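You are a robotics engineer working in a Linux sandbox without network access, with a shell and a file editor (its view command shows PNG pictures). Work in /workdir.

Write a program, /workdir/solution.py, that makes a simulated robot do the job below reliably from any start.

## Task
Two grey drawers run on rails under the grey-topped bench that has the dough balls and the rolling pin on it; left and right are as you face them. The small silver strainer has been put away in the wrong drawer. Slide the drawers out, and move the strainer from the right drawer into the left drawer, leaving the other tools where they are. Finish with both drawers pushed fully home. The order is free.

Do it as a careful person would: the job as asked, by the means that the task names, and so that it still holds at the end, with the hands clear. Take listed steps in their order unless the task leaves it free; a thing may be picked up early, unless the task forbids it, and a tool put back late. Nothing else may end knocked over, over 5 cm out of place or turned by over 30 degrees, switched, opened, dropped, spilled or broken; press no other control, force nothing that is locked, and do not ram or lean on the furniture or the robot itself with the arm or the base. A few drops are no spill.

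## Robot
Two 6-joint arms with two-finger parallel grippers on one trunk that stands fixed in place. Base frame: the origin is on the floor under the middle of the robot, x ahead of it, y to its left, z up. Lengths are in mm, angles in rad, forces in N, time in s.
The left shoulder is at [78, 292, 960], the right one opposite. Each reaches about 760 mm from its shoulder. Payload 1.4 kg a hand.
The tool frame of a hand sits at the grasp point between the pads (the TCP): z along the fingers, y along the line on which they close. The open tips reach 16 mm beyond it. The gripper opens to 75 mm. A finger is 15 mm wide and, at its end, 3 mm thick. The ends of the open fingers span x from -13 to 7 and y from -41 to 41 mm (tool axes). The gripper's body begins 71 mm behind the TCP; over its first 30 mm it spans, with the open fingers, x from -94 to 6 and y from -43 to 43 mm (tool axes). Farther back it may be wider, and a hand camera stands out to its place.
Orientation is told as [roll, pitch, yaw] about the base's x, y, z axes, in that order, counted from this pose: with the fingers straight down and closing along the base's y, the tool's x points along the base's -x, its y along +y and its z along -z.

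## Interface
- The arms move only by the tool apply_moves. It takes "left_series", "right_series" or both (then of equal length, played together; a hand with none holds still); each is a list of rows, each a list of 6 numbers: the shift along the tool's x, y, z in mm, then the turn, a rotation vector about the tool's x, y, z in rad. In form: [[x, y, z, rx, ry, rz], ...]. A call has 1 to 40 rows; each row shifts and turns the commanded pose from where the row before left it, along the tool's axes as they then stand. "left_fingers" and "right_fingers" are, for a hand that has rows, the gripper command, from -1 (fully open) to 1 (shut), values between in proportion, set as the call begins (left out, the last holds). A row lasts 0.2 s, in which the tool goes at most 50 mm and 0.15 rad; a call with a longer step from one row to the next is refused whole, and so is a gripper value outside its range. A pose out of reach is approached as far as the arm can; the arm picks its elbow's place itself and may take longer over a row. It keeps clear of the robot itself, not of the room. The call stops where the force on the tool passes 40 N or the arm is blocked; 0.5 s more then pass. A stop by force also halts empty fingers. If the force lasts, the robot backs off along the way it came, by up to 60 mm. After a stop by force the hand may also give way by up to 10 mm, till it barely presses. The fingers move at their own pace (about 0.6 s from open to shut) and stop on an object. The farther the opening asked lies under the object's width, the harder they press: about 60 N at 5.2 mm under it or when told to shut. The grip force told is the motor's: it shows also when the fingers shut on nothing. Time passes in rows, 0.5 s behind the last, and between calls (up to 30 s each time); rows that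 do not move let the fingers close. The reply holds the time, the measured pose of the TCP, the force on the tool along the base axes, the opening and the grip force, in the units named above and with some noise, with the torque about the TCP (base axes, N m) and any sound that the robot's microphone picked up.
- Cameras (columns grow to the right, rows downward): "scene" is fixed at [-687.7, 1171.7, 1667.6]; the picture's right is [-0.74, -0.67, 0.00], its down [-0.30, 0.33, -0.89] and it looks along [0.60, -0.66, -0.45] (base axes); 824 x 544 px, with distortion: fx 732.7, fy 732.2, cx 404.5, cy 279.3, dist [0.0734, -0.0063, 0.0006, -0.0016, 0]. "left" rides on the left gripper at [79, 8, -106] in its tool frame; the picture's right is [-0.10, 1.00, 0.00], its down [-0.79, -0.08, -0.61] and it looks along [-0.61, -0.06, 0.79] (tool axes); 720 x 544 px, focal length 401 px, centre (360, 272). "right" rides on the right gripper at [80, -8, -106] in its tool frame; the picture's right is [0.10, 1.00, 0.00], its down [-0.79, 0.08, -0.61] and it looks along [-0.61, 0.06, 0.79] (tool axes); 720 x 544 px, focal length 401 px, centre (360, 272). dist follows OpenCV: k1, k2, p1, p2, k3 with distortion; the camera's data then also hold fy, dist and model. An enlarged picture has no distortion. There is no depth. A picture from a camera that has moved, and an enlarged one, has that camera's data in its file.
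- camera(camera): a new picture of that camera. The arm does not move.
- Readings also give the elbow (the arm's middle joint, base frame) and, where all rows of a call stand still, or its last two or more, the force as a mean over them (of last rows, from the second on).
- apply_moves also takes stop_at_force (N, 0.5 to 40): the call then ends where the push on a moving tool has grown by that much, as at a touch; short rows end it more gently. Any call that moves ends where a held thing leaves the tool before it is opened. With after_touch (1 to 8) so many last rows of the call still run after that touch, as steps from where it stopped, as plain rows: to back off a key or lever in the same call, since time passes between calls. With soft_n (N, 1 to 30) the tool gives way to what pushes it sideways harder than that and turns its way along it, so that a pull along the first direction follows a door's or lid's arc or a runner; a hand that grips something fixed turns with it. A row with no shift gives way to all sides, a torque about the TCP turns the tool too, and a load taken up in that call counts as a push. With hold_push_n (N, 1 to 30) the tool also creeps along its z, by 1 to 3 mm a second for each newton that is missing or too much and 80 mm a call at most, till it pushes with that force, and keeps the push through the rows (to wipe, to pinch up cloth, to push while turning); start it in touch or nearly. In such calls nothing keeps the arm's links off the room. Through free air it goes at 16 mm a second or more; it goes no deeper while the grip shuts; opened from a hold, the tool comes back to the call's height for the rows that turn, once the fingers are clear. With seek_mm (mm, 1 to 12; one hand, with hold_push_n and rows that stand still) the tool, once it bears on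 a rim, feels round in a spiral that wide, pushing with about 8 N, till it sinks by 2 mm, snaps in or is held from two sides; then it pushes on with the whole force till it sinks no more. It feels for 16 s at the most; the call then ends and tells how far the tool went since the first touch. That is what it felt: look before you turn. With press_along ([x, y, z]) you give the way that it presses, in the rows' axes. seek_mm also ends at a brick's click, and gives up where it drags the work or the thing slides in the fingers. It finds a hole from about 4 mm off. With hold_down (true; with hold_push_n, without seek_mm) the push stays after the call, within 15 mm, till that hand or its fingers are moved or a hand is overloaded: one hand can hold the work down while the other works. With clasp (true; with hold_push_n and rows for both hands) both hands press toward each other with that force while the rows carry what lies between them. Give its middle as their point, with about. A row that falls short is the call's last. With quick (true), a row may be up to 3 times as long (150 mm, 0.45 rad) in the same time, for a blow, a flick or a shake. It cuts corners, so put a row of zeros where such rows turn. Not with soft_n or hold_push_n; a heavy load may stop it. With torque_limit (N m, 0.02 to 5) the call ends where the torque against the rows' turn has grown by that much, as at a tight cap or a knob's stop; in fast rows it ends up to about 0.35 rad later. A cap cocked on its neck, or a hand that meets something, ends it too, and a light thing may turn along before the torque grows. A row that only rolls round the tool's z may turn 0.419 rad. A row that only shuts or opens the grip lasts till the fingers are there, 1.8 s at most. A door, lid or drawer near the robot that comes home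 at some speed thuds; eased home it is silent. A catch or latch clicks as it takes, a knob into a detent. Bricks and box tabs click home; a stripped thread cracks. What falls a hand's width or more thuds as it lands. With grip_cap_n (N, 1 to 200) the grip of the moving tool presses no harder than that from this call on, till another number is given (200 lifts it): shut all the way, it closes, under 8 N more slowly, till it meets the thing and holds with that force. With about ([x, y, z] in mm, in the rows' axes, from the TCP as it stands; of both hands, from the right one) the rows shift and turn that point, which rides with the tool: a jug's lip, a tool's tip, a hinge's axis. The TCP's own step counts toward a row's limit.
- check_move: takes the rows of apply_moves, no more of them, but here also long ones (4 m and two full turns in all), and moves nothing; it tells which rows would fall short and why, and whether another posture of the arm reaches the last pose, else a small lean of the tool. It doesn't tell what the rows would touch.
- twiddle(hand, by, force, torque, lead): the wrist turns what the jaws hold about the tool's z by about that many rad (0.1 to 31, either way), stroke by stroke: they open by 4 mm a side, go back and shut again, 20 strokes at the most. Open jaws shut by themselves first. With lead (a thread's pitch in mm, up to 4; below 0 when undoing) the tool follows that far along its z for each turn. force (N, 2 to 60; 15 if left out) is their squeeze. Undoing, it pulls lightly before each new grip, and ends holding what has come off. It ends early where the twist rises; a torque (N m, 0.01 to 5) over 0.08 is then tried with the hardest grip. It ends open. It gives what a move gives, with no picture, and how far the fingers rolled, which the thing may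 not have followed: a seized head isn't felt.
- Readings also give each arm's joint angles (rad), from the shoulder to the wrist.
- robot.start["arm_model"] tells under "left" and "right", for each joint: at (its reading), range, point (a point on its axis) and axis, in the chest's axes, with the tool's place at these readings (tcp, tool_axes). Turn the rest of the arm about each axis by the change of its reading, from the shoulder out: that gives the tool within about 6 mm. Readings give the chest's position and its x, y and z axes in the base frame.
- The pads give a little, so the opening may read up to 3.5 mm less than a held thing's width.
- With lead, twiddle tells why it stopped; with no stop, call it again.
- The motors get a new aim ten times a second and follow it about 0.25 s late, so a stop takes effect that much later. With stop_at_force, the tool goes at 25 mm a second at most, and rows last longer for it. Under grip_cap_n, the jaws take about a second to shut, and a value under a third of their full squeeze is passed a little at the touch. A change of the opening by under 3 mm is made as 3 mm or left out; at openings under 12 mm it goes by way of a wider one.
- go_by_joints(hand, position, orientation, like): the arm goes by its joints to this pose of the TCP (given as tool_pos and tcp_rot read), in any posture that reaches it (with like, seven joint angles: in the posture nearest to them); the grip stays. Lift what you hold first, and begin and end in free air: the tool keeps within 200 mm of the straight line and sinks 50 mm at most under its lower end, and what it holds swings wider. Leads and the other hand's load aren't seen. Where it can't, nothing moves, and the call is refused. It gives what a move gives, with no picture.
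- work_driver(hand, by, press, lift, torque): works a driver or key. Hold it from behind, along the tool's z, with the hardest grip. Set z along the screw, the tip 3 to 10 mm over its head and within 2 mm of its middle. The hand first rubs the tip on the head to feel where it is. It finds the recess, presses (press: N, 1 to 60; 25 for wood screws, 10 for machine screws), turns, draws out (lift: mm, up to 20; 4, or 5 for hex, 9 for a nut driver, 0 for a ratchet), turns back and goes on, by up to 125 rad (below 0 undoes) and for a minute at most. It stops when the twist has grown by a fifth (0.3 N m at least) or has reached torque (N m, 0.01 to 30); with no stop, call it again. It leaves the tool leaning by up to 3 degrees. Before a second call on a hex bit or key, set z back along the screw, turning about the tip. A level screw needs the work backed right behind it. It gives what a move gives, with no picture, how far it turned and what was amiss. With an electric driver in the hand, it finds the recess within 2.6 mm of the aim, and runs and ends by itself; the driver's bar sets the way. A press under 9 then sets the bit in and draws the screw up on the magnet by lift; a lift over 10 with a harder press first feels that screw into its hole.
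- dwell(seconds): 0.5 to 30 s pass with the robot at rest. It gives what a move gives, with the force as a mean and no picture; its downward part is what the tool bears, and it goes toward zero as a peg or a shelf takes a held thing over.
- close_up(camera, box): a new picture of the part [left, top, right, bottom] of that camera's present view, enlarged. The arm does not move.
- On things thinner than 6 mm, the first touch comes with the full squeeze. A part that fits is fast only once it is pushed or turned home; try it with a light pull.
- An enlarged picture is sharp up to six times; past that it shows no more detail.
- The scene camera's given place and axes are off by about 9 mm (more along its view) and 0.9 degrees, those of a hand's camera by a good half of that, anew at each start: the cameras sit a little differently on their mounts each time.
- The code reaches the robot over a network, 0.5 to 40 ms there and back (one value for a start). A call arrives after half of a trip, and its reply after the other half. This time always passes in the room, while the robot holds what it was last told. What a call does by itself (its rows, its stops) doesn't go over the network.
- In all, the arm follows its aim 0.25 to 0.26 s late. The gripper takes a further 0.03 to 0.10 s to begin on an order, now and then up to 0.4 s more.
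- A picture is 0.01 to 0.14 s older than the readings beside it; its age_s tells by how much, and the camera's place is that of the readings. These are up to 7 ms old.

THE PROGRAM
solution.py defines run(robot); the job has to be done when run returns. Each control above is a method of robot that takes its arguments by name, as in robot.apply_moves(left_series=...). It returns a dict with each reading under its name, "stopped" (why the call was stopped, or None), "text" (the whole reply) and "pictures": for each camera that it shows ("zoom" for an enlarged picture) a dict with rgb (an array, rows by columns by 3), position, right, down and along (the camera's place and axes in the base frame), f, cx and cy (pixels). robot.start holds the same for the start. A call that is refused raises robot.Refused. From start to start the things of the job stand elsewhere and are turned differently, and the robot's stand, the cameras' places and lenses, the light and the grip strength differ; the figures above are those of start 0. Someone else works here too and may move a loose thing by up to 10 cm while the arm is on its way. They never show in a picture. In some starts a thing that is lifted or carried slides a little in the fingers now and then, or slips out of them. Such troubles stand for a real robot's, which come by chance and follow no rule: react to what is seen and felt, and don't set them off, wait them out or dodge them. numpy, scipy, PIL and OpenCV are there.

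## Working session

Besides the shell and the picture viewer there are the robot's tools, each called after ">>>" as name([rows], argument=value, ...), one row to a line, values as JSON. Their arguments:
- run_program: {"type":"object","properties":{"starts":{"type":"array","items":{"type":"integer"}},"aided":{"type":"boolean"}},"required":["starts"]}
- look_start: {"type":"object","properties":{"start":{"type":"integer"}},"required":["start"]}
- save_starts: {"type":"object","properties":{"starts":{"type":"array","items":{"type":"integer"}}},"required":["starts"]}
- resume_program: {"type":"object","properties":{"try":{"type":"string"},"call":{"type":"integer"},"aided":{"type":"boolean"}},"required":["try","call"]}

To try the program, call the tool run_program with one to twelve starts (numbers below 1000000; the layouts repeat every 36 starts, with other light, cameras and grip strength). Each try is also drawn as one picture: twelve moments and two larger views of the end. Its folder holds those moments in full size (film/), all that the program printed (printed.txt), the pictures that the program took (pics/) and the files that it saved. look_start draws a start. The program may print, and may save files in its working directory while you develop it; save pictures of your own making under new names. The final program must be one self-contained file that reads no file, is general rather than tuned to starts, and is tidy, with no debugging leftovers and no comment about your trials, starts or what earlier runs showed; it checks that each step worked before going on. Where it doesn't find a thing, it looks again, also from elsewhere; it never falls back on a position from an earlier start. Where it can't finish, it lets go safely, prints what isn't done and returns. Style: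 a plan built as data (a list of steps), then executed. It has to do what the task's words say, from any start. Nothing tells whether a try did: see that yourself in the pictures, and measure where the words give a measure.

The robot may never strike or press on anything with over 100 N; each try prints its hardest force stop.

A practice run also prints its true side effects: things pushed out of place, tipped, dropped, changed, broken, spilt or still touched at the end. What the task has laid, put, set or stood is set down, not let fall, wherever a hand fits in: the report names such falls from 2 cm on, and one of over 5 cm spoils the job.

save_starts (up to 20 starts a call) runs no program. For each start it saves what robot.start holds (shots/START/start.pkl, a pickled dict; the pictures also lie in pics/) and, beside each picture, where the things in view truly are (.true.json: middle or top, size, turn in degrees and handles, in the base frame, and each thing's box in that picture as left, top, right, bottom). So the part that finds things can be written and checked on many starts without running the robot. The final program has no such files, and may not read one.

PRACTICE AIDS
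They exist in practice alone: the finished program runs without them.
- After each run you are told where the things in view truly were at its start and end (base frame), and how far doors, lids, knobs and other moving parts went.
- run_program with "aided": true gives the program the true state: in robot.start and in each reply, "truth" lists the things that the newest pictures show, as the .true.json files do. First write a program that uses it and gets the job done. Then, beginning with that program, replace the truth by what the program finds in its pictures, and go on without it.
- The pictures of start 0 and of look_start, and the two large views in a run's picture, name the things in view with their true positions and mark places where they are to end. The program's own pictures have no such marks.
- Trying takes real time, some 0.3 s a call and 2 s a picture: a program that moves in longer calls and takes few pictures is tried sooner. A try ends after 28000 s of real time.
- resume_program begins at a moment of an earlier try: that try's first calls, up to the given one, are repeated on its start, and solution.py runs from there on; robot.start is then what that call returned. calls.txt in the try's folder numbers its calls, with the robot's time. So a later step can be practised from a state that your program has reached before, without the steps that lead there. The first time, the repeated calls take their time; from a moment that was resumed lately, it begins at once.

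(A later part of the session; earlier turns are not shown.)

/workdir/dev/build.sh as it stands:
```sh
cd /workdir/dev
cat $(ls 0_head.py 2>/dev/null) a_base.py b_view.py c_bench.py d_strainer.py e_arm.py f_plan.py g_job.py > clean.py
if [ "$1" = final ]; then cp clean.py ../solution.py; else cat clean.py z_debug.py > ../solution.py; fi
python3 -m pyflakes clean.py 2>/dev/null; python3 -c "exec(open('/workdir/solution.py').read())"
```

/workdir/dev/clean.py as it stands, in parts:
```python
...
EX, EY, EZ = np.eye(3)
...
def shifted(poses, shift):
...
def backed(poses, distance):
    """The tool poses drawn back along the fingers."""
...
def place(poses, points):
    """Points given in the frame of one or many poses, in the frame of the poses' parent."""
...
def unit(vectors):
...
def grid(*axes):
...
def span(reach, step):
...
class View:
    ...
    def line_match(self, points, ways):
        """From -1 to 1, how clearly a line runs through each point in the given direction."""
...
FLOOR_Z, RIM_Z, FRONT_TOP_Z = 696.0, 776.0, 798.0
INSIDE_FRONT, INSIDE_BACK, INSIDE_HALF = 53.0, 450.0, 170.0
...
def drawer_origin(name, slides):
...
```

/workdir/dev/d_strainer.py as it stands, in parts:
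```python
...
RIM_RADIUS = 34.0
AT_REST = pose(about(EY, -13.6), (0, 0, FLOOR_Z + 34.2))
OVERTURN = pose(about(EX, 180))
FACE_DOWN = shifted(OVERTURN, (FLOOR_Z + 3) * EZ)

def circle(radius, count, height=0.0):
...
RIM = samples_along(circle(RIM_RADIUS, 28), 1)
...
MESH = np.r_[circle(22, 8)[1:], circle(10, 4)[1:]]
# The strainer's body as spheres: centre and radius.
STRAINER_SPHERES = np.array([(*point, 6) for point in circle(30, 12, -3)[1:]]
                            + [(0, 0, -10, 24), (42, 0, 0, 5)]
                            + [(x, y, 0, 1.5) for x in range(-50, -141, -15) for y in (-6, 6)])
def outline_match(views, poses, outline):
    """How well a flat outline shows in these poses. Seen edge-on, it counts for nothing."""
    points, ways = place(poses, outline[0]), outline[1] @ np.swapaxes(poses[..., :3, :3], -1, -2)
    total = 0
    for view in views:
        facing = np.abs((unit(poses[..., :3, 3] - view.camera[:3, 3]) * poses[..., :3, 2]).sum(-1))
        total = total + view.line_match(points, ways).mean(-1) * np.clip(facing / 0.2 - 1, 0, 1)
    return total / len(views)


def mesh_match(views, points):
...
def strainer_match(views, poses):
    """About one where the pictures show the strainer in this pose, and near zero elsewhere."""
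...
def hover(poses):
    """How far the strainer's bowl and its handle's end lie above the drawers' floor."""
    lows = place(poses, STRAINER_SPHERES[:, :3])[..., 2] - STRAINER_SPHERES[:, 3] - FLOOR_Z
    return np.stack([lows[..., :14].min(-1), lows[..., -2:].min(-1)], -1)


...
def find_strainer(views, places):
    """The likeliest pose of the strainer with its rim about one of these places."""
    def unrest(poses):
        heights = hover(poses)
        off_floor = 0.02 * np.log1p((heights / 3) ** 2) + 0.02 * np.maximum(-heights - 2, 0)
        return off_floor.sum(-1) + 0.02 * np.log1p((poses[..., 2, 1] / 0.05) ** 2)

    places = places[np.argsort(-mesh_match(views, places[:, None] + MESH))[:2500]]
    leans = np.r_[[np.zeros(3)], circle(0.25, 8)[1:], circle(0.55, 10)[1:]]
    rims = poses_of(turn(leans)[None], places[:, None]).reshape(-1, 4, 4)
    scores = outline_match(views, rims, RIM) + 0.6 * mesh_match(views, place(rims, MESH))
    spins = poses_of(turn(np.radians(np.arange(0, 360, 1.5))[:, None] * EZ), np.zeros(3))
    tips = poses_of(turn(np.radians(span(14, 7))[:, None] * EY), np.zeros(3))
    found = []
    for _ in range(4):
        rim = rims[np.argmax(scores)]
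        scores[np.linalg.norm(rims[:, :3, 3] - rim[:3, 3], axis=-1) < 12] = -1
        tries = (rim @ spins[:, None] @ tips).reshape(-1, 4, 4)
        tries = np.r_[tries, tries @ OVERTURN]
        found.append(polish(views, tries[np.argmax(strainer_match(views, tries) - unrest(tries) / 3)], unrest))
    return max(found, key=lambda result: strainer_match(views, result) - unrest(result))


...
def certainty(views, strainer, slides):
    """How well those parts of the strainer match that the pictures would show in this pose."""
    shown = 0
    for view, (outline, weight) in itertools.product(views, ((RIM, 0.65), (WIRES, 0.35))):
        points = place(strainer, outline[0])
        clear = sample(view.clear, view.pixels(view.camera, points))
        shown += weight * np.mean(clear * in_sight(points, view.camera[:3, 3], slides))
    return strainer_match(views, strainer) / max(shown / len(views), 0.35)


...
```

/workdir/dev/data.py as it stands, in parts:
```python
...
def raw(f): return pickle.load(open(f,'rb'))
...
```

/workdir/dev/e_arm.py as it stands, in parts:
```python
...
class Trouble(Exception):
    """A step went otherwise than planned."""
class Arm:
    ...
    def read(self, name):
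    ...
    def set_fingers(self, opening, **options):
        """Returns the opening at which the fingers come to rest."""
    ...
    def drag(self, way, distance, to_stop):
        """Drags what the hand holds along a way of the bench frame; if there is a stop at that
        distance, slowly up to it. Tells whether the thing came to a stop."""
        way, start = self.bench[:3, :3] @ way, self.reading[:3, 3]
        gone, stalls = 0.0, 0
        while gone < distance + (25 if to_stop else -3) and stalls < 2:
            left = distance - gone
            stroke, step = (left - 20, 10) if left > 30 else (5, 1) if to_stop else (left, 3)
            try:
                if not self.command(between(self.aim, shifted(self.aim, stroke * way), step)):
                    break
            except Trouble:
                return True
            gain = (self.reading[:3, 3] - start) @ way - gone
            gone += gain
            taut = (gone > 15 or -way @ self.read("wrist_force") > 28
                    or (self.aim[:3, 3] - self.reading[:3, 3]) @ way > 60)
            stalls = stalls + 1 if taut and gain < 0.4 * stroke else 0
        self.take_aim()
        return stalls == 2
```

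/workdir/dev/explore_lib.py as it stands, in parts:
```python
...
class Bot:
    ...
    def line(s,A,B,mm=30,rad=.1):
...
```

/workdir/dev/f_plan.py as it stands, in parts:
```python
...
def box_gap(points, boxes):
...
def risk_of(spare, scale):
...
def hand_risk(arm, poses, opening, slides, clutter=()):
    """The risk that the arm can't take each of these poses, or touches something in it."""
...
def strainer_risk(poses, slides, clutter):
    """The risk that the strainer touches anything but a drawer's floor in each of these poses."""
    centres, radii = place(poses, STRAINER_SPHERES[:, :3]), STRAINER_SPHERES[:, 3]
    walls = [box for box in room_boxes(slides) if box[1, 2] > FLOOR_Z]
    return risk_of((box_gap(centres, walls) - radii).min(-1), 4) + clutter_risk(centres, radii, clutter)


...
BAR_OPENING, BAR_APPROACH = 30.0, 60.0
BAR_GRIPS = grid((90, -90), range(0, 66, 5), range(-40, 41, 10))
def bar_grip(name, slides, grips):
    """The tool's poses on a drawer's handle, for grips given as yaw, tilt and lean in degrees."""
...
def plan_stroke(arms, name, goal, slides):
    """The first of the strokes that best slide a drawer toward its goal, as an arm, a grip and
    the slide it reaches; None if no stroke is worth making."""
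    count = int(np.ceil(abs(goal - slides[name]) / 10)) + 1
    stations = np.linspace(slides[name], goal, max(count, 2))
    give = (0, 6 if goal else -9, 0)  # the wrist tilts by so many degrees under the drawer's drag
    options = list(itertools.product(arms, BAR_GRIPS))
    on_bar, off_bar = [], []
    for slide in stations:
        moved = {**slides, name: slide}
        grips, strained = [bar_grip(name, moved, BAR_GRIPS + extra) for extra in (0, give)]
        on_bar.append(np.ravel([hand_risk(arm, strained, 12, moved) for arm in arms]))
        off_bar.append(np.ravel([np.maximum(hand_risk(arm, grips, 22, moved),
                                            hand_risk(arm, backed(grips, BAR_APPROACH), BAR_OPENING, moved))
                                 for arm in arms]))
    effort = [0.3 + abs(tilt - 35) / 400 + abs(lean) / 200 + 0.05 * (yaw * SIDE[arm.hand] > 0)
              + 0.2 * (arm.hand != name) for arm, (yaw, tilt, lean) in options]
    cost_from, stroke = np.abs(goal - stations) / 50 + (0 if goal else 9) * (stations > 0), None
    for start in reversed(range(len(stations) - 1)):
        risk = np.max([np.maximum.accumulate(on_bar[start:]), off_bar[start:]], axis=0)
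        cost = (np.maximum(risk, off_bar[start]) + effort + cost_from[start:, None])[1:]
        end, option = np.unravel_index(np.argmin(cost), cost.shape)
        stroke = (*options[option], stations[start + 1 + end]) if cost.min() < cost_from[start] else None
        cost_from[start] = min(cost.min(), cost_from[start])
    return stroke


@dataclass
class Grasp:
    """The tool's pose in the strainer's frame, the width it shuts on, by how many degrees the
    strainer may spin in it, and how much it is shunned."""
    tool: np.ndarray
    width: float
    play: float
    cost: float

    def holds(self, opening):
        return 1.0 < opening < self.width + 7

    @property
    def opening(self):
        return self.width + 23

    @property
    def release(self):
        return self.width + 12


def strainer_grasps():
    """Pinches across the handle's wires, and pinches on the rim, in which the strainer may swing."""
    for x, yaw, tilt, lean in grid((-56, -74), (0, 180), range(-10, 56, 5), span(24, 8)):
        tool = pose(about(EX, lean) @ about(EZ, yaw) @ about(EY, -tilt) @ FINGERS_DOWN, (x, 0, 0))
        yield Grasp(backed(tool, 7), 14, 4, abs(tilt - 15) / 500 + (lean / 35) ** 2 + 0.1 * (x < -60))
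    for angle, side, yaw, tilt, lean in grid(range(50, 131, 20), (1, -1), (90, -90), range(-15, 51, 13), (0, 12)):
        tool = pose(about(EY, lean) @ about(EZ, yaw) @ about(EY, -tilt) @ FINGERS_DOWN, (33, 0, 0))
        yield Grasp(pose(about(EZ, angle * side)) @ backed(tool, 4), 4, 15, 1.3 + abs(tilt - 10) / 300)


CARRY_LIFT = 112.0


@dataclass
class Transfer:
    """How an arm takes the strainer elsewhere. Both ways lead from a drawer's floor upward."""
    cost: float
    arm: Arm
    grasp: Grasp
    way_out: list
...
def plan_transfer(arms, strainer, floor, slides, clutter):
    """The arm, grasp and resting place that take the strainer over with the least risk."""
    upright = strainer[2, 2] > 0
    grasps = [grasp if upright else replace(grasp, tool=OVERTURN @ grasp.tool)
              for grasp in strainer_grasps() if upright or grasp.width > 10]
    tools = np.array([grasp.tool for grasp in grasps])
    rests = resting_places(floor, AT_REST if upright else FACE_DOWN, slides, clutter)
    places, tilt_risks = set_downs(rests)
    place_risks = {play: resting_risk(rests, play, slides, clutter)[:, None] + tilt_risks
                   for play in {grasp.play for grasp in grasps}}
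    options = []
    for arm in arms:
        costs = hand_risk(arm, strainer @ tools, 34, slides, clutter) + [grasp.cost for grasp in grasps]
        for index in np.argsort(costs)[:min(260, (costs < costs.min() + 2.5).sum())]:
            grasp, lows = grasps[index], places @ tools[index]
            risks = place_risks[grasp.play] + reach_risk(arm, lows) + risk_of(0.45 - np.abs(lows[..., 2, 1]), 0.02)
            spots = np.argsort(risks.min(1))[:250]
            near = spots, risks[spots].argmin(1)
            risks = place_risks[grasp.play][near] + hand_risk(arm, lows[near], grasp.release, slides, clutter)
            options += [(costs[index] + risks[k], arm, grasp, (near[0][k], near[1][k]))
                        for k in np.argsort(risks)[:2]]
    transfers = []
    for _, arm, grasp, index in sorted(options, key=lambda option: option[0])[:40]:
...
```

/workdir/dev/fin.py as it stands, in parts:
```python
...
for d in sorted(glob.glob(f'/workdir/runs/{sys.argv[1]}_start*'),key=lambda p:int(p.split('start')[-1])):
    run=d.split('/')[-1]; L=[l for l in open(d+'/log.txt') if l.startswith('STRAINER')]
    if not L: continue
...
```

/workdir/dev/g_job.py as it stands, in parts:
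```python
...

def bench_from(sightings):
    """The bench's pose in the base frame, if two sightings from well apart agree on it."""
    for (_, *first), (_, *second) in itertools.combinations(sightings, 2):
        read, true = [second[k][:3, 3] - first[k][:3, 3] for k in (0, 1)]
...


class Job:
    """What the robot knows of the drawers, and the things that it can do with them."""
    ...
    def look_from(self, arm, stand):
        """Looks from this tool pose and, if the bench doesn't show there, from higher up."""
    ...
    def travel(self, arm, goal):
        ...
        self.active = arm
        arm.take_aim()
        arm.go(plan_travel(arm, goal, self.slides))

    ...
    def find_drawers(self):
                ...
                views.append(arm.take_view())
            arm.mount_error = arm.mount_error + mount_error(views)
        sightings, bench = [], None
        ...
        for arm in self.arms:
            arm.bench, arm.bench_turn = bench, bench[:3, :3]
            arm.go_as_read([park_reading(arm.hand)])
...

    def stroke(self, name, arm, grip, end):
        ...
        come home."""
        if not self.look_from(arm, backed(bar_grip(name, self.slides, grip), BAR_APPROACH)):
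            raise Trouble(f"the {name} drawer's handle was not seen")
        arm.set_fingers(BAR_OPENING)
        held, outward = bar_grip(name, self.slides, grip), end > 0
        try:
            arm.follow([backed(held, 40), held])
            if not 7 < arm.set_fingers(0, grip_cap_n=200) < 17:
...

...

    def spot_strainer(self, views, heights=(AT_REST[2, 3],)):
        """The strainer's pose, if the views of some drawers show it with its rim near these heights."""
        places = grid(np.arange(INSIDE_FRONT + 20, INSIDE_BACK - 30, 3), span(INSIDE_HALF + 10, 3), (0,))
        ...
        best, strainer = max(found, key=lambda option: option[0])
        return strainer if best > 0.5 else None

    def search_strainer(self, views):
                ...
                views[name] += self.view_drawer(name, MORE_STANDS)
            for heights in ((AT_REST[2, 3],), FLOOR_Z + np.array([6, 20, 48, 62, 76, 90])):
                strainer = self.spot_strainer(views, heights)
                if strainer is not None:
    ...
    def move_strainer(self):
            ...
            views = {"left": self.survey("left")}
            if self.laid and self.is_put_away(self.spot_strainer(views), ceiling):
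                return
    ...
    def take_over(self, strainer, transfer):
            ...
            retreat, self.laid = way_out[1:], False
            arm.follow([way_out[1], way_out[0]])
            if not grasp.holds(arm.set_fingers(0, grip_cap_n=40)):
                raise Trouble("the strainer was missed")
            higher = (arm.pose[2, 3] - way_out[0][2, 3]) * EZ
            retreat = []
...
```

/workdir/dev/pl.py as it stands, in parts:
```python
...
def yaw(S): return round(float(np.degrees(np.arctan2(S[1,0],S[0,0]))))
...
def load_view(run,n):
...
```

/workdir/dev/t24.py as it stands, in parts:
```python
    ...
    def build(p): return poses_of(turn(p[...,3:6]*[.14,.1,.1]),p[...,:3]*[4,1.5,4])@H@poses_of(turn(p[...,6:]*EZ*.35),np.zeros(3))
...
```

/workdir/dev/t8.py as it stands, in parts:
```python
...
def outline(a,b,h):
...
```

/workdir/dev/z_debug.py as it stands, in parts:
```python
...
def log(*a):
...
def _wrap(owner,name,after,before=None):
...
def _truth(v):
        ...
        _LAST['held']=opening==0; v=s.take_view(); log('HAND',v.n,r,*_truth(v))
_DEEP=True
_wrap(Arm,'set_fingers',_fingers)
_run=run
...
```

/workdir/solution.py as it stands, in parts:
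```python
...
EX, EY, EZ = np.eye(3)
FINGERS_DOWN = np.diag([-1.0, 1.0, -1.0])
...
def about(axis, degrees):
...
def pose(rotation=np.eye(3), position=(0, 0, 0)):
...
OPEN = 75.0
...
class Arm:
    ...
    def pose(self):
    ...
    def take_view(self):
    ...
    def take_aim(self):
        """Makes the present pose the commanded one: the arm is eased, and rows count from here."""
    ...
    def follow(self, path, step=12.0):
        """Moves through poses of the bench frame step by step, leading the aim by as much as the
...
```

View /workdir/pics/a.png

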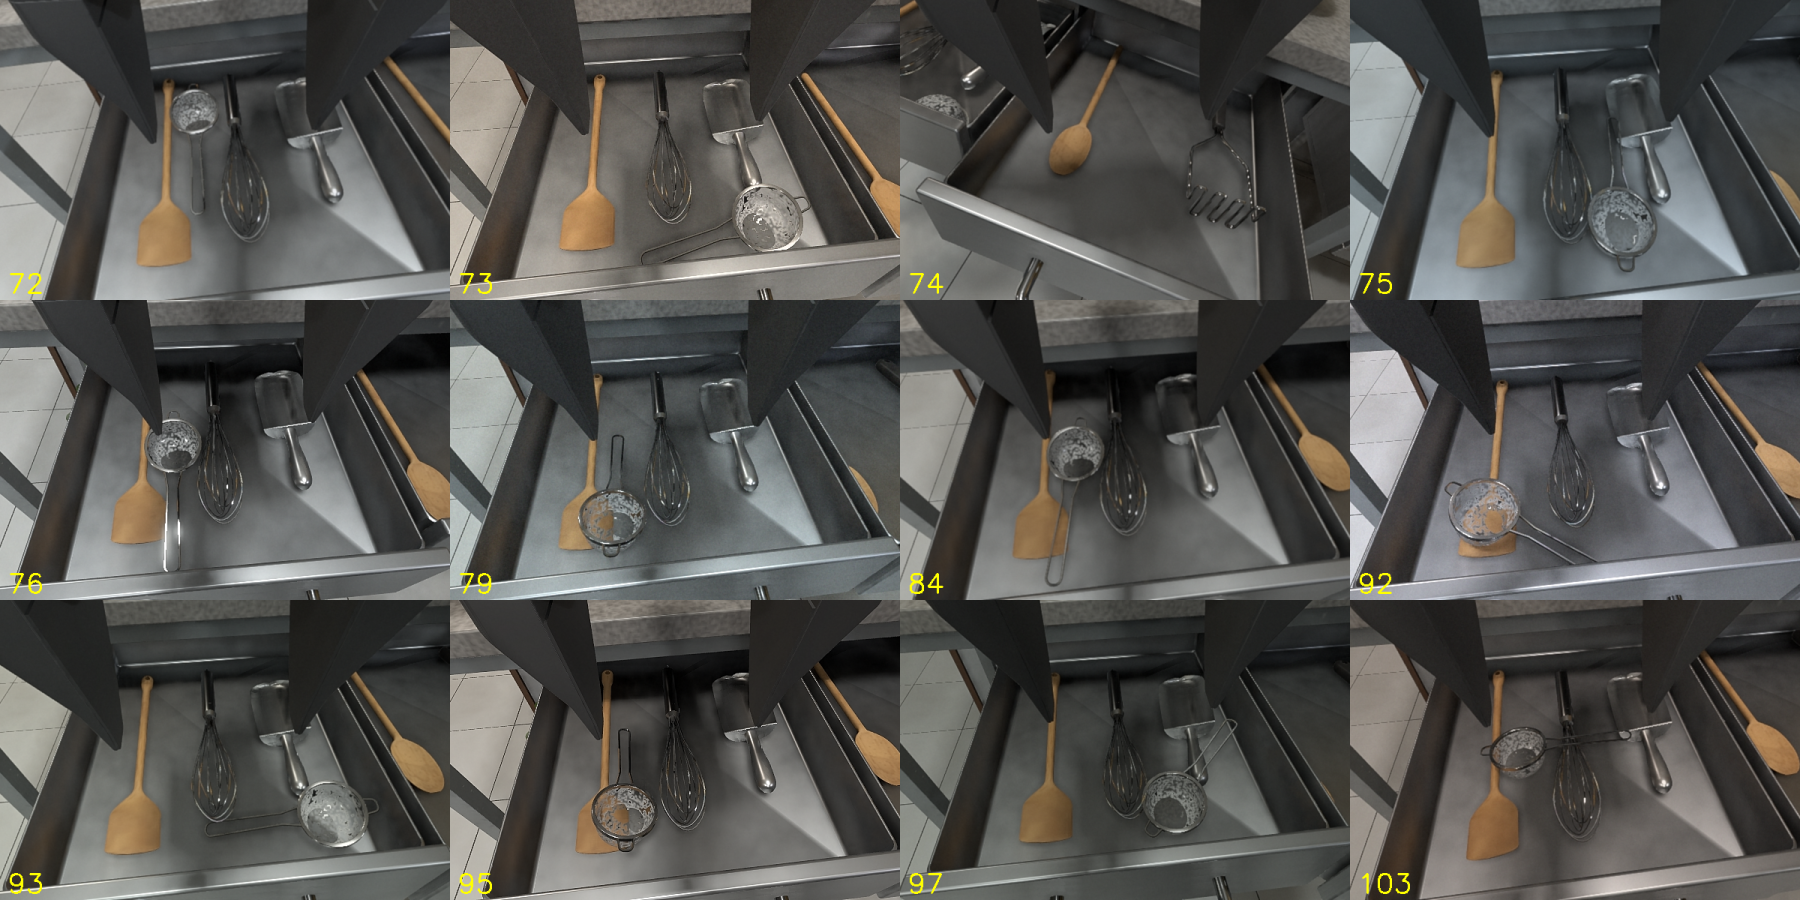

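```bash
cd /workdir/dev && cat > ed.py <<'EOF'
def sub(path, old, new):
    s=open(path).read(); assert s.count(old)==1,(path,old,s.count(old)); open(path,'w').write(s.replace(old,new))
EOF
python3 - <<'EOF'
from ed import sub
sub('d_strainer.py','''    """How well a flat outline shows in these poses. Seen edge-on, it counts for nothing."""
    points, ways = place(poses, outline[0]), outline[1] @ np.swapaxes(poses[..., :3, :3], -1, -2)
    total = 0
    for view in views:
        facing = np.abs((unit(poses[..., :3, 3] - view.camera[:3, 3]) * poses[..., :3, 2]).sum(-1))
        total = total + view.line_match(points, ways).mean(-1) * np.clip(facing / 0.2 - 1, 0, 1)
    return total / len(views)
''','''    """How well an outline, given as points and directions, shows in these poses."""
    points, ways = place(poses, outline[0]), outline[1] @ np.swapaxes(poses[..., :3, :3], -1, -2)
    return np.mean([view.line_match(points, ways).mean(-1) for view in views], 0)


def edge_on(views, poses):
    """The share of the views in which the strainer would look like any straight line."""
    sights = [unit(poses[..., :3, 3] - view.camera[:3, 3]) for view in views]
    return np.clip(2 - np.abs((sights * poses[..., :3, 2]).sum(-1)) / 0.2, 0, 1).mean(0)
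''')
sub('d_strainer.py','''    lows = place(poses, STRAINER_SPHERES[:, :3])[..., 2] - STRAINER_SPHERES[:, 3] - FLOOR_Z
    return np.stack([lows[..., :14].min(-1), lows[..., -2:].min(-1)], -1)
''','''    upward = np.clip(poses[..., 2, 2], -1, 0)
    bowl = poses[..., 2, 3] - 1.5 - (RIM_RADIUS - 1.5) * np.sqrt(1 - upward ** 2)
    handle = place(poses, grid((-138,), (-6, 6), (0,)))[..., 2].min(-1) - 1.5
    return np.stack([bowl, handle], -1) - FLOOR_Z
''')
sub('d_strainer.py','FACE_DOWN = shifted(OVERTURN, (FLOOR_Z + 3) * EZ)','FACE_DOWN = shifted(OVERTURN, (FLOOR_Z + 1.5) * EZ)')
sub('d_strainer.py','''        return off_floor.sum(-1) + 0.02 * np.log1p((poses[..., 2, 1] / 0.05) ** 2)
''','''        rolled = 0.02 * np.log1p((poses[..., 2, 1] / 0.05) ** 2)
        return off_floor.sum(-1) + rolled + 0.5 * edge_on(views, poses)
''')
sub('d_strainer.py','''    leans = np.r_[[np.zeros(3)], circle(0.25, 8)[1:], circle(0.55, 10)[1:]]
''','''    leans = np.r_[[np.zeros(3)], circle(0.25, 8)[1:], circle(0.55, 10)[1:], circle(0.9, 14)[1:]]
''')
sub('d_strainer.py','''    scores = outline_match(views, rims, RIM) + 0.6 * mesh_match(views, place(rims, MESH))
''','''    scores = (outline_match(views, rims, RIM) * (1 - edge_on(views, rims))
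              + 0.6 * mesh_match(views, place(rims, MESH)))
''')
sub('f_plan.py','''    give = (0, 6 if goal else -9, 0)  # the wrist tilts by so many degrees under the drawer's drag
''','''    tilts = np.interp(BAR_GRIPS[:, 1], (15, 45), (10, 5) if goal else (-17, -8))
    give = tilts[:, None] * EY  # the wrist tilts by so many degrees under the drawer's drag
''')
sub('f_plan.py','risk_of((box_gap(centres, walls) - radii).min(-1), 4)','risk_of((box_gap(centres, walls) - radii).min(-1) - 4, 6)')
sub('e_arm.py','(5, 1) if to_stop','(5, 0.5) if to_stop')
sub('g_job.py','''        if not self.look_from(arm, backed(bar_grip(name, self.slides, grip), BAR_APPROACH)):
            raise Trouble(f"the {name} drawer's handle was not seen")
        arm.set_fingers(BAR_OPENING)
''','''        arm.set_fingers(BAR_OPENING)
        if not self.look_from(arm, backed(bar_grip(name, self.slides, grip), BAR_APPROACH)):
            raise Trouble(f"the {name} drawer's handle was not seen")
''')
EOF
sh build.sh; cat > t30.py <<'EOF'
exec(open('pl.py').read())
import glob,re as _re
np.set_printoptions(suppress=True,precision=1,linewidth=200)
for d in sorted(glob.glob(f'/workdir/runs/{sys.argv[1]}*')):
    run=d.split('/')[-1]; done=set()
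    for l in open(d+'/log.txt'):
        if l.startswith('STRAINER'):
            ns=tuple(map(int,_re.findall(r'\d+',l.split(']')[0])))
            if ns in done or len(done)>=int(sys.argv[2]): continue
            done.add(ns); vs=[load_view(run,n) for n in ns]; sl=vs[-1].slides
            name='left' if np.mean([v.camera[1,3] for v in vs])>0 else 'right'; out=[]
            for h in (730.2,700):
                pl=grid(np.arange(INSIDE_FRONT + 20, INSIDE_BACK - 30, 3), span(INSIDE_HALF + 10, 3), (h,))+drawer_origin(name,sl)
                S=find_strainer(vs,pl); out.append('%s %d %s %.2f/%.2f e%.1f'%(S[:3,3].round(),yaw(S),(S[2,:3]*57).round(),strainer_match(vs,S),certainty(vs,S,sl),edge_on(vs,S)))
            print(run[4:],name[0],ns[0],' | '.join(out),'| was',l.split()[-2],flush=True)
EOF
export OMP_NUM_THREADS=1; (python3 t30.py 011_start7 7 > o1.txt &  python3 t30.py 011_start9 3 > o2.txt; wait); cat o1.txt o2.txt
```

```text
start72 l 16 [-49.  93. 731.] 18 [13.  6. 55.] 0.27/0.30 e0.0 | [  9.  78. 712.] -2 [  4.  29. -49.] 0.27/0.32 e0.0 | was 0.31
start72 r 20 [   6. -182.  731.] 3 [14. -0. 55.] 0.70/0.70 e0.0 | [  20. -182.  705.] 2 [  3.   1. -57.] 0.48/0.48 e0.0 | was 0.70
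start72 l 29 [-18. 235. 733.] -1 [14.  0. 55.] 0.59/0.68 e0.0 | [ -7. 237. 701.] 1 [ -7.   0. -57.] 0.45/0.51 e0.0 | was 0.68
start73 l 11 [ 60.  69. 729.] -103 [13. -0. 56.] 0.29/0.34 e0.0 | [ 95.  42. 698.] -88 [  0.   0. -57.] 0.31/0.40 e0.0 | was 0.34
start73 r 15 [-144. -179.  729.] -179 [13.  0. 56.] 0.68/0.68 e0.0 | [-127. -178.  701.] -179 [  1.  -1. -57.] 0.50/0.50 e0.0 | was 0.68
start73 l 24 [-208.   79.  730.] -81 [13.  1. 55.] 0.65/0.77 e0.0 | [-203.   76.  709.] -79 [  5.  -0. -57.] 0.52/0.61 e0.0 | was 0.77
start74 l 15 [ 77. 149. 729.] -23 [13. -1. 56.] 0.30/0.34 e0.0 | [ 77.  71. 699.] -24 [  0.   2. -57.] 0.24/0.28 e0.0 | was 0.33
start74 r 19 [ -10. -169.  731.] 5 [14. -0. 55.] 0.67/0.67 e0.0 | [   7. -174.  701.] 3 [  2.   1. -57.] 0.50/0.50 e0.0 | was 0.67
start74 l 29 [-150.   64.  729.] -80 [12. 18. 53.] 0.45/0.55 e0.0 | [-143.   59.  697.] -78 [ -0.   0. -57.] 0.57/0.68 e0.0 | was 0.57
start74 r 33 [  67. -114.  730.] 127 [14.  0. 55.] 0.33/0.36 e0.0 | [  99. -119.  699.] 107 [  1.  -1. -57.] 0.33/0.37 e0.0 | was 0.36
start74 l 42 [ 49.  85. 730.] -99 [13. -1. 55.] 0.28/0.34 e0.0 | [-153.   66.  699.] -83 [  0.   1. -57.] 0.56/0.68 e0.0 | was 0.61
start74 r 46 [  63. -113.  730.] 122 [14.  0. 55.] 0.33/0.34 e0.0 | [  99. -119.  699.] 130 [  1.  -1. -57.] 0.31/0.42 e0.0 | was 0.39
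start74 l 56 [-175.   87.  730.] -87 [ 12. -21.  52.] 0.41/0.58 e0.0 | [-171.   84.  698.] -86 [  0.   0. -57.] 0.48/0.71 e0.0 | was 0.63
start75 l 15 [ -1.  83. 730.] -152 [13.  0. 55.] 0.21/0.27 e0.0 | [ 20.  75. 704.] -25 [  1.  15. -55.] 0.27/0.31 e0.0 | was 0.30
start75 r 19 [ -47. -143.  731.] -172 [14.  0. 55.] 0.63/0.69 e0.0 | [ -21. -144.  699.] -169 [  1.   0. -57.] 0.41/0.46 e0.0 | was 0.69
start75 l 27 [-13.  85. 730.] 8 [ 13. -12.  54.] 0.31/0.34 e0.0 | [ 17.  73. 705.] 2 [  2.  17. -54.] 0.24/0.27 e0.0 | was 0.34
start75 r 31 [ -49. -143.  731.] -171 [14. -0. 55.] 0.63/0.68 e0.0 | [ -23. -140.  701.] -171 [  1.   1. -57.] 0.42/0.47 e0.0 | was 0.68
start75 l 38 [ -8.  85. 730.] 7 [13. -0. 56.] 0.25/0.28 e0.0 | [ 16.  78. 705.] -21 [  1.  17. -54.] 0.27/0.30 e0.0 | was 0.29
start75 r 42 [ -48. -143.  731.] -172 [14. -0. 55.] 0.63/0.68 e0.0 | [ -22. -139.  701.] -171 [  1.   1. -57.] 0.41/0.46 e0.0 | was 0.68
start75 l 51 [-191.  134.  730.] 173 [ 3. -0. 57.] 0.67/0.73 e0.0 | [-182.  124.  699.] 174 [  0.   1. -57.] 0.47/0.51 e0.0 | was 0.73
start76 l 15 [ 63. 220. 730.] 140 [13.  1. 55.] 0.28/0.33 e0.0 | [ 58.  73. 698.] -98 [  0.   0. -57.] 0.29/0.34 e0.0 | was 0.36
start76 r 19 [ -46. -171.  730.] 4 [14.  0. 55.] 0.69/0.70 e0.0 | [ -40. -172.  699.] 4 [  0.   0. -57.] 0.48/0.48 e0.0 | was 0.70
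start76 l 29 [-71. 236. 731.] 0 [14.  1. 55.] 0.70/0.75 e0.0 | [-64. 236. 700.] 0 [  1.  -1. -57.] 0.49/0.52 e0.0 | was 0.76
start79 l 13 [ 60.  82. 730.] -134 [13. -0. 55.] 0.28/0.33 e0.0 | [ 16.  82. 698.] 1 [ -0.   0. -57.] 0.27/0.28 e0.0 | was 0.33
start79 r 17 [ -99. -126.  730.] 174 [13. -0. 55.] 0.66/0.68 e0.0 | [ -79. -123.  701.] 171 [  1.   0. -57.] 0.46/0.47 e0.0 | was 0.68
start79 l 26 [-193.  242.  730.] -179 [13. -1. 55.] 0.58/0.67 e0.0 | [-180.  234.  698.] 154 [  1.   0. -57.] 0.33/0.37 e0.0 | was 0.68
start92 l 12 [  0.  81. 730.] -135 [14. -1. 55.] 0.29/0.31 e0.0 | [ 97.  47. 698.] -129 [  0.   0. -57.] 0.29/0.42 e0.0 | was 0.30
start92 r 16 [   4. -177.  729.] -6 [13. -0. 55.] 0.53/0.60 e0.0 | [  98. -102.  698.] -121 [  0.   0. -57.] 0.36/0.51 e0.0 | was 0.60
start92 l 25 [-176.  274.  733.] 62 [15.  1. 55.] 0.62/0.68 e0.0 | [-174.  279.  706.] 62 [  1. -17. -54.] 0.40/0.44 e0.0 | was 0.68
start93 l 12 [  2.  81. 730.] -130 [14. -0. 55.] 0.28/0.34 e0.0 | [ 15.  83. 699.] -136 [  1.  -0. -57.] 0.26/0.29 e0.0 | was 0.34
start93 r 16 [ -76. -180.  730.] -179 [13.  1. 55.] 0.72/0.72 e0.0 | [ -54. -181.  701.] -178 [  2.   0. -57.] 0.52/0.53 e0.0 | was 0.72
start93 l 25 [-198.   57.  730.] -92 [12.  8. 55.] 0.57/0.71 e0.0 | [-191.   51.  702.] -90 [  2.  -1. -57.] 0.44/0.54 e0.0 | was 0.71
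start95 l 16 [ 72. 145. 730.] 23 [13.  0. 55.] 0.30/0.31 e0.0 | [108. 140. 698.] 33 [  0.   0. -57.] 0.32/0.32 e0.0 | was 0.35
start95 r 20 [ -55. -177.  730.] -177 [13.  1. 55.] 0.74/0.74 e0.0 | [ -45. -175.  707.] -178 [  4. -12. -56.] 0.58/0.58 e0.0 | was 0.74
start95 l 29 [-126.  244.  730.] -176 [13. -2. 55.] 0.61/0.69 e0.0 | [-118.  252.  704.] -162 [  1.  15. -55.] 0.39/0.46 e0.0 | was 0.68
start97 l 11 [-35.  87. 730.] 1 [14. -0. 55.] 0.30/0.31 e0.0 | [ 25.  81. 709.] 1 [  3.  25. -51.] 0.25/0.27 e0.0 | was 0.31
start97 r 15 [  23. -125.  730.] -3 [13.  0. 55.] 0.62/0.67 e0.0 | [  60. -114.  699.] -106 [  1.  -1. -57.] 0.38/0.47 e0.0 | was 0.67
start97 l 24 [-181.  128.  732.] 135 [-5. -0. 57.] 0.68/0.73 e0.0 | [-168.  126.  706.] 131 [-15.  -0. -55.] 0.51/0.54 e0.0 | was 0.73
```

```bash
cd /workdir/dev && python3 - <<'EOF'
from ed import sub
s=open('f_plan.py').read()
a=s.index('@dataclass\nclass Grasp'); b=s.index('CARRY_LIFT = ')
s=s[:a]+'''@dataclass
class Grasp:
    """The tool's pose in the strainer's frame, and how much this grasp is shunned."""
    tool: np.ndarray
    cost: float
    width: float  # of what the fingers shut on
    play: float  # degrees by which the strainer may spin between them
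    sink: float = 0.0  # how much deeper the hand goes if the drawer's floor lets it

    def holds(self, opening):
        return max(self.width - 25, 1) < opening < self.width + 12

    @property
    def opening(self):
        return min(self.width + 23, OPEN)

    @property
    def release(self):
        return min(self.width + 12, OPEN)


def tilted(yaw, tilt):
    return about(EZ, yaw) @ about(EY, -tilt) @ FINGERS_DOWN


def upright_grasps():
    """Pinches across the handle's wires, and pinches on the rim."""
    for x, yaw, tilt, lean in grid((-56, -74), (0, 180), range(-10, 56, 5), span(24, 8)):
        tool = backed(pose(about(EX, lean) @ tilted(yaw, tilt), (x, 0, 0)), 7)
        cost = abs(tilt - 15) / 500 + (lean / 35) ** 2 + 0.1 * (x < -60)
        yield Grasp(tool, cost, width=14, play=4, sink=6)
    for angle, side, yaw, tilt, lean in grid(range(50, 131, 20), (1, -1), (90, -90), range(-15, 51, 13), (0, 12)):
        tool = backed(pose(about(EY, lean) @ tilted(yaw, tilt), (33, 0, 0)), 4)
        yield Grasp(pose(about(EZ, angle * side)) @ tool, 1.3 + abs(tilt - 10) / 300, width=4, play=15)


def face_down_grasps():
    """Grips round the dome, and pinches across the wires with the fingertips on the floor."""
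    for yaw, back, tilt in grid(span(60, 15), (0, 180), range(-10, 41, 10)):
        tool = backed(pose(tilted(yaw + back, tilt), (0, 0, 10)), 16)
        yield Grasp(OVERTURN @ tool, DOME_COST + abs(tilt) / 100, width=62, play=10, sink=4)
    for x, yaw, tilt in grid((-56, -74), (0, 180), range(-10, 31, 5)):
        tool = backed(pose(tilted(yaw, tilt), (x, 0, 8)), 16)
        yield Grasp(OVERTURN @ tool, TIP_COST + abs(tilt) / 50, width=14, play=4, sink=16)


DOME_COST, TIP_COST = 0, 0
'''+s[b:]
open('f_plan.py','w').write(s)
sub('f_plan.py','''    grasps = [grasp if upright else replace(grasp, tool=OVERTURN @ grasp.tool)
              for grasp in strainer_grasps() if upright or grasp.width > 10]
''','''    grasps = list(upright_grasps() if upright else face_down_grasps())
''')
sub('f_plan.py','''        costs = hand_risk(arm, strainer @ tools, 34, slides, clutter) + [grasp.cost for grasp in grasps]
''','''        costs = np.array([grasp.cost for grasp in grasps])
        for opening in set(openings):
            alike = openings == opening
            costs[alike] += hand_risk(arm, strainer @ tools[alike], opening, slides, clutter)
''')
sub('f_plan.py','''    tools = np.array([grasp.tool for grasp in grasps])
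''','''    tools = np.array([grasp.tool for grasp in grasps])
    openings = np.array([grasp.opening for grasp in grasps])
''')
sub('d_strainer.py','max(shown / len(views), 0.35)','(0.3 + 0.7 * shown / len(views))')
sub('g_job.py','''    def spot_strainer(self, views, heights=(AT_REST[2, 3],)):
        """The strainer's pose, if the views of some drawers show it with its rim near these heights."""''','''    def spot_strainer(self, views, heights):
        """The strainer's pose, if the views of some drawers show it with its rim near these heights."""''')
sub('g_job.py','best > 0.5 else','best > 0.52 else')
sub('g_job.py','''            for heights in ((AT_REST[2, 3],), FLOOR_Z + np.array([6, 20, 48, 62, 76, 90])):
''','''            for heights in (RIM_HEIGHTS[:2], RIM_HEIGHTS):
''')
sub('g_job.py','self.spot_strainer(views), ceiling','self.spot_strainer(views, RIM_HEIGHTS[:2]), ceiling')
sub('g_job.py','''

def bench_from(''','''
# How high the strainer's rim may lie: upright, face down, or on something.
RIM_HEIGHTS = FLOOR_Z + np.array([34, 4, 19, 48, 62, 76, 90])


def bench_from(''')
sub('g_job.py','arm.follow([way_out[1], way_out[0]])','arm.follow([way_out[1], shifted(way_out[0], -grasp.sink * EZ)])')
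sub('g_job.py','''            higher = (arm.pose''','''            arm.take_aim()
            higher = (arm.pose''')
sub('z_debug.py','''_DEEP=True
_wrap(Arm,'set_fingers',_fingers)''','''def _before(s,opening,**o):
    if _DEEP and opening>0 and _LAST.get('held'):
        v=s.take_view(); log('HELD',v.n,s.pose[:3,3],*_truth(v))
_DEEP=True
_wrap(Arm,'set_fingers',_fingers,_before)''')
EOF
cat > rs.py <<'EOF'
# rs.py RUN PLANFILE_INDEX STEP ACTIVE [extra code]: debug build that takes up an earlier try at a step
exec(open('data.py').read()); import glob,os
os.system('sh build.sh')
d=raw(sorted(glob.glob(f'../runs/{sys.argv[1]}/plan*'))[int(sys.argv[2])])
arms=[{k:np.array(a[k]).tolist() for k in('bench','bench_turn','offset','mount_error')} for a in d['arms']]
open('../solution.py','a').write(f'''
PLAN=PLAN[{sys.argv[3]}]
_init=Job.__init__
def _resume(j,robot):
    _init(j,robot); j.slides={ {k:float(v) for k,v in d['slides'].items()} }
    for a,st in zip(j.arms,{arms}): a.__dict__.update({{k:np.array(v) for k,v in st.items()}}); a.take_aim()
    j.active=j.arms[{list(('left','right')).index(sys.argv[4])}]
Job.__init__=_resume
{sys.argv[5] if len(sys.argv)>5 else ''}
''')
EOF
grep -n " 21[78]\.[0-9] s" ../runs/011_start74/calls.txt; python3 rs.py 011_start74 0 3:4 left 'TIP_COST=9; PLAN[0].tries=2'
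```

```text
280:280 217.3 s apply_moves
281:281 218.4 s go_by_joints
282:282 218.6 s check_move
```

```bash
cd /workdir/dev; wc -l *.py | head -80; cat build.sh; cat rs.py
```

```text
    95 a_base.py
   149 b_view.py
   183 c_bench.py
    20 c_bench0.py
    75 c_plan0.py
  1368 clean.py
    46 d_arm0.py
   174 d_strainer.py
    24 data.py
    29 e1.py
    17 e2.py
    11 e3.py
    46 e4.py
   128 e_arm.py
   126 e_arm_old.py
     2 ed.py
    31 explore_lib.py
   326 f_plan.py
    11 fin.py
   313 g_job.py
   204 g_job_old.py
  1197 keep_solution.py
    35 kin.py
    23 pl.py
    15 rs.py
    16 sheet.py
     4 show.py
    14 t1.py
    21 t10.py
    70 t11.py
     6 t12.py
    19 t13.py
    17 t14.py
    48 t15.py
    12 t16.py
    15 t17.py
    25 t18.py
    14 t19.py
    15 t2.py
    14 t20.py
     9 t21.py
     9 t22.py
    20 t23.py
    40 t24.py
    18 t25.py
    11 t26.py
     8 t27.py
    12 t28.py
    10 t29.py
    11 t3.py
    15 t30.py
    10 t4.py
    12 t5.py
    17 t6.py
    15 t7.py
    51 t8.py
    10 t9.py
    55 vis0.py
    10 wv.py
    76 z_debug.py
  5377 total
cd /workdir/dev
cat $(ls 0_head.py 2>/dev/null) a_base.py b_view.py c_bench.py d_strainer.py e_arm.py f_plan.py g_job.py > clean.py
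if [ "$1" = final ]; then cp clean.py ../solution.py; else cat clean.py z_debug.py > ../solution.py; fi
python3 -m pyflakes clean.py 2>/dev/null; python3 -c "exec(open('/workdir/solution.py').read())"
# rs.py RUN PLANFILE_INDEX STEP ACTIVE [extra code]: debug build that takes up an earlier try at a step
exec(open('data.py').read()); import glob,os
os.system('sh build.sh')
d=raw(sorted(glob.glob(f'../runs/{sys.argv[1]}/plan*'))[int(sys.argv[2])])
arms=[{k:np.array(a[k]).tolist() for k in('bench','bench_turn','offset','mount_error')} for a in d['arms']]
open('../solution.py','a').write(f'''
PLAN=PLAN[{sys.argv[3]}]
_init=Job.__init__
def _resume(j,robot):
    _init(j,robot); j.slides={ {k:float(v) for k,v in d['slides'].items()} }
    for a,st in zip(j.arms,{arms}): a.__dict__.update({{k:np.array(v) for k,v in st.items()}}); a.take_aim()
    j.active=j.arms[{list(('left','right')).index(sys.argv[4])}]
Job.__init__=_resume
{sys.argv[5] if len(sys.argv)>5 else ''}
''')
```

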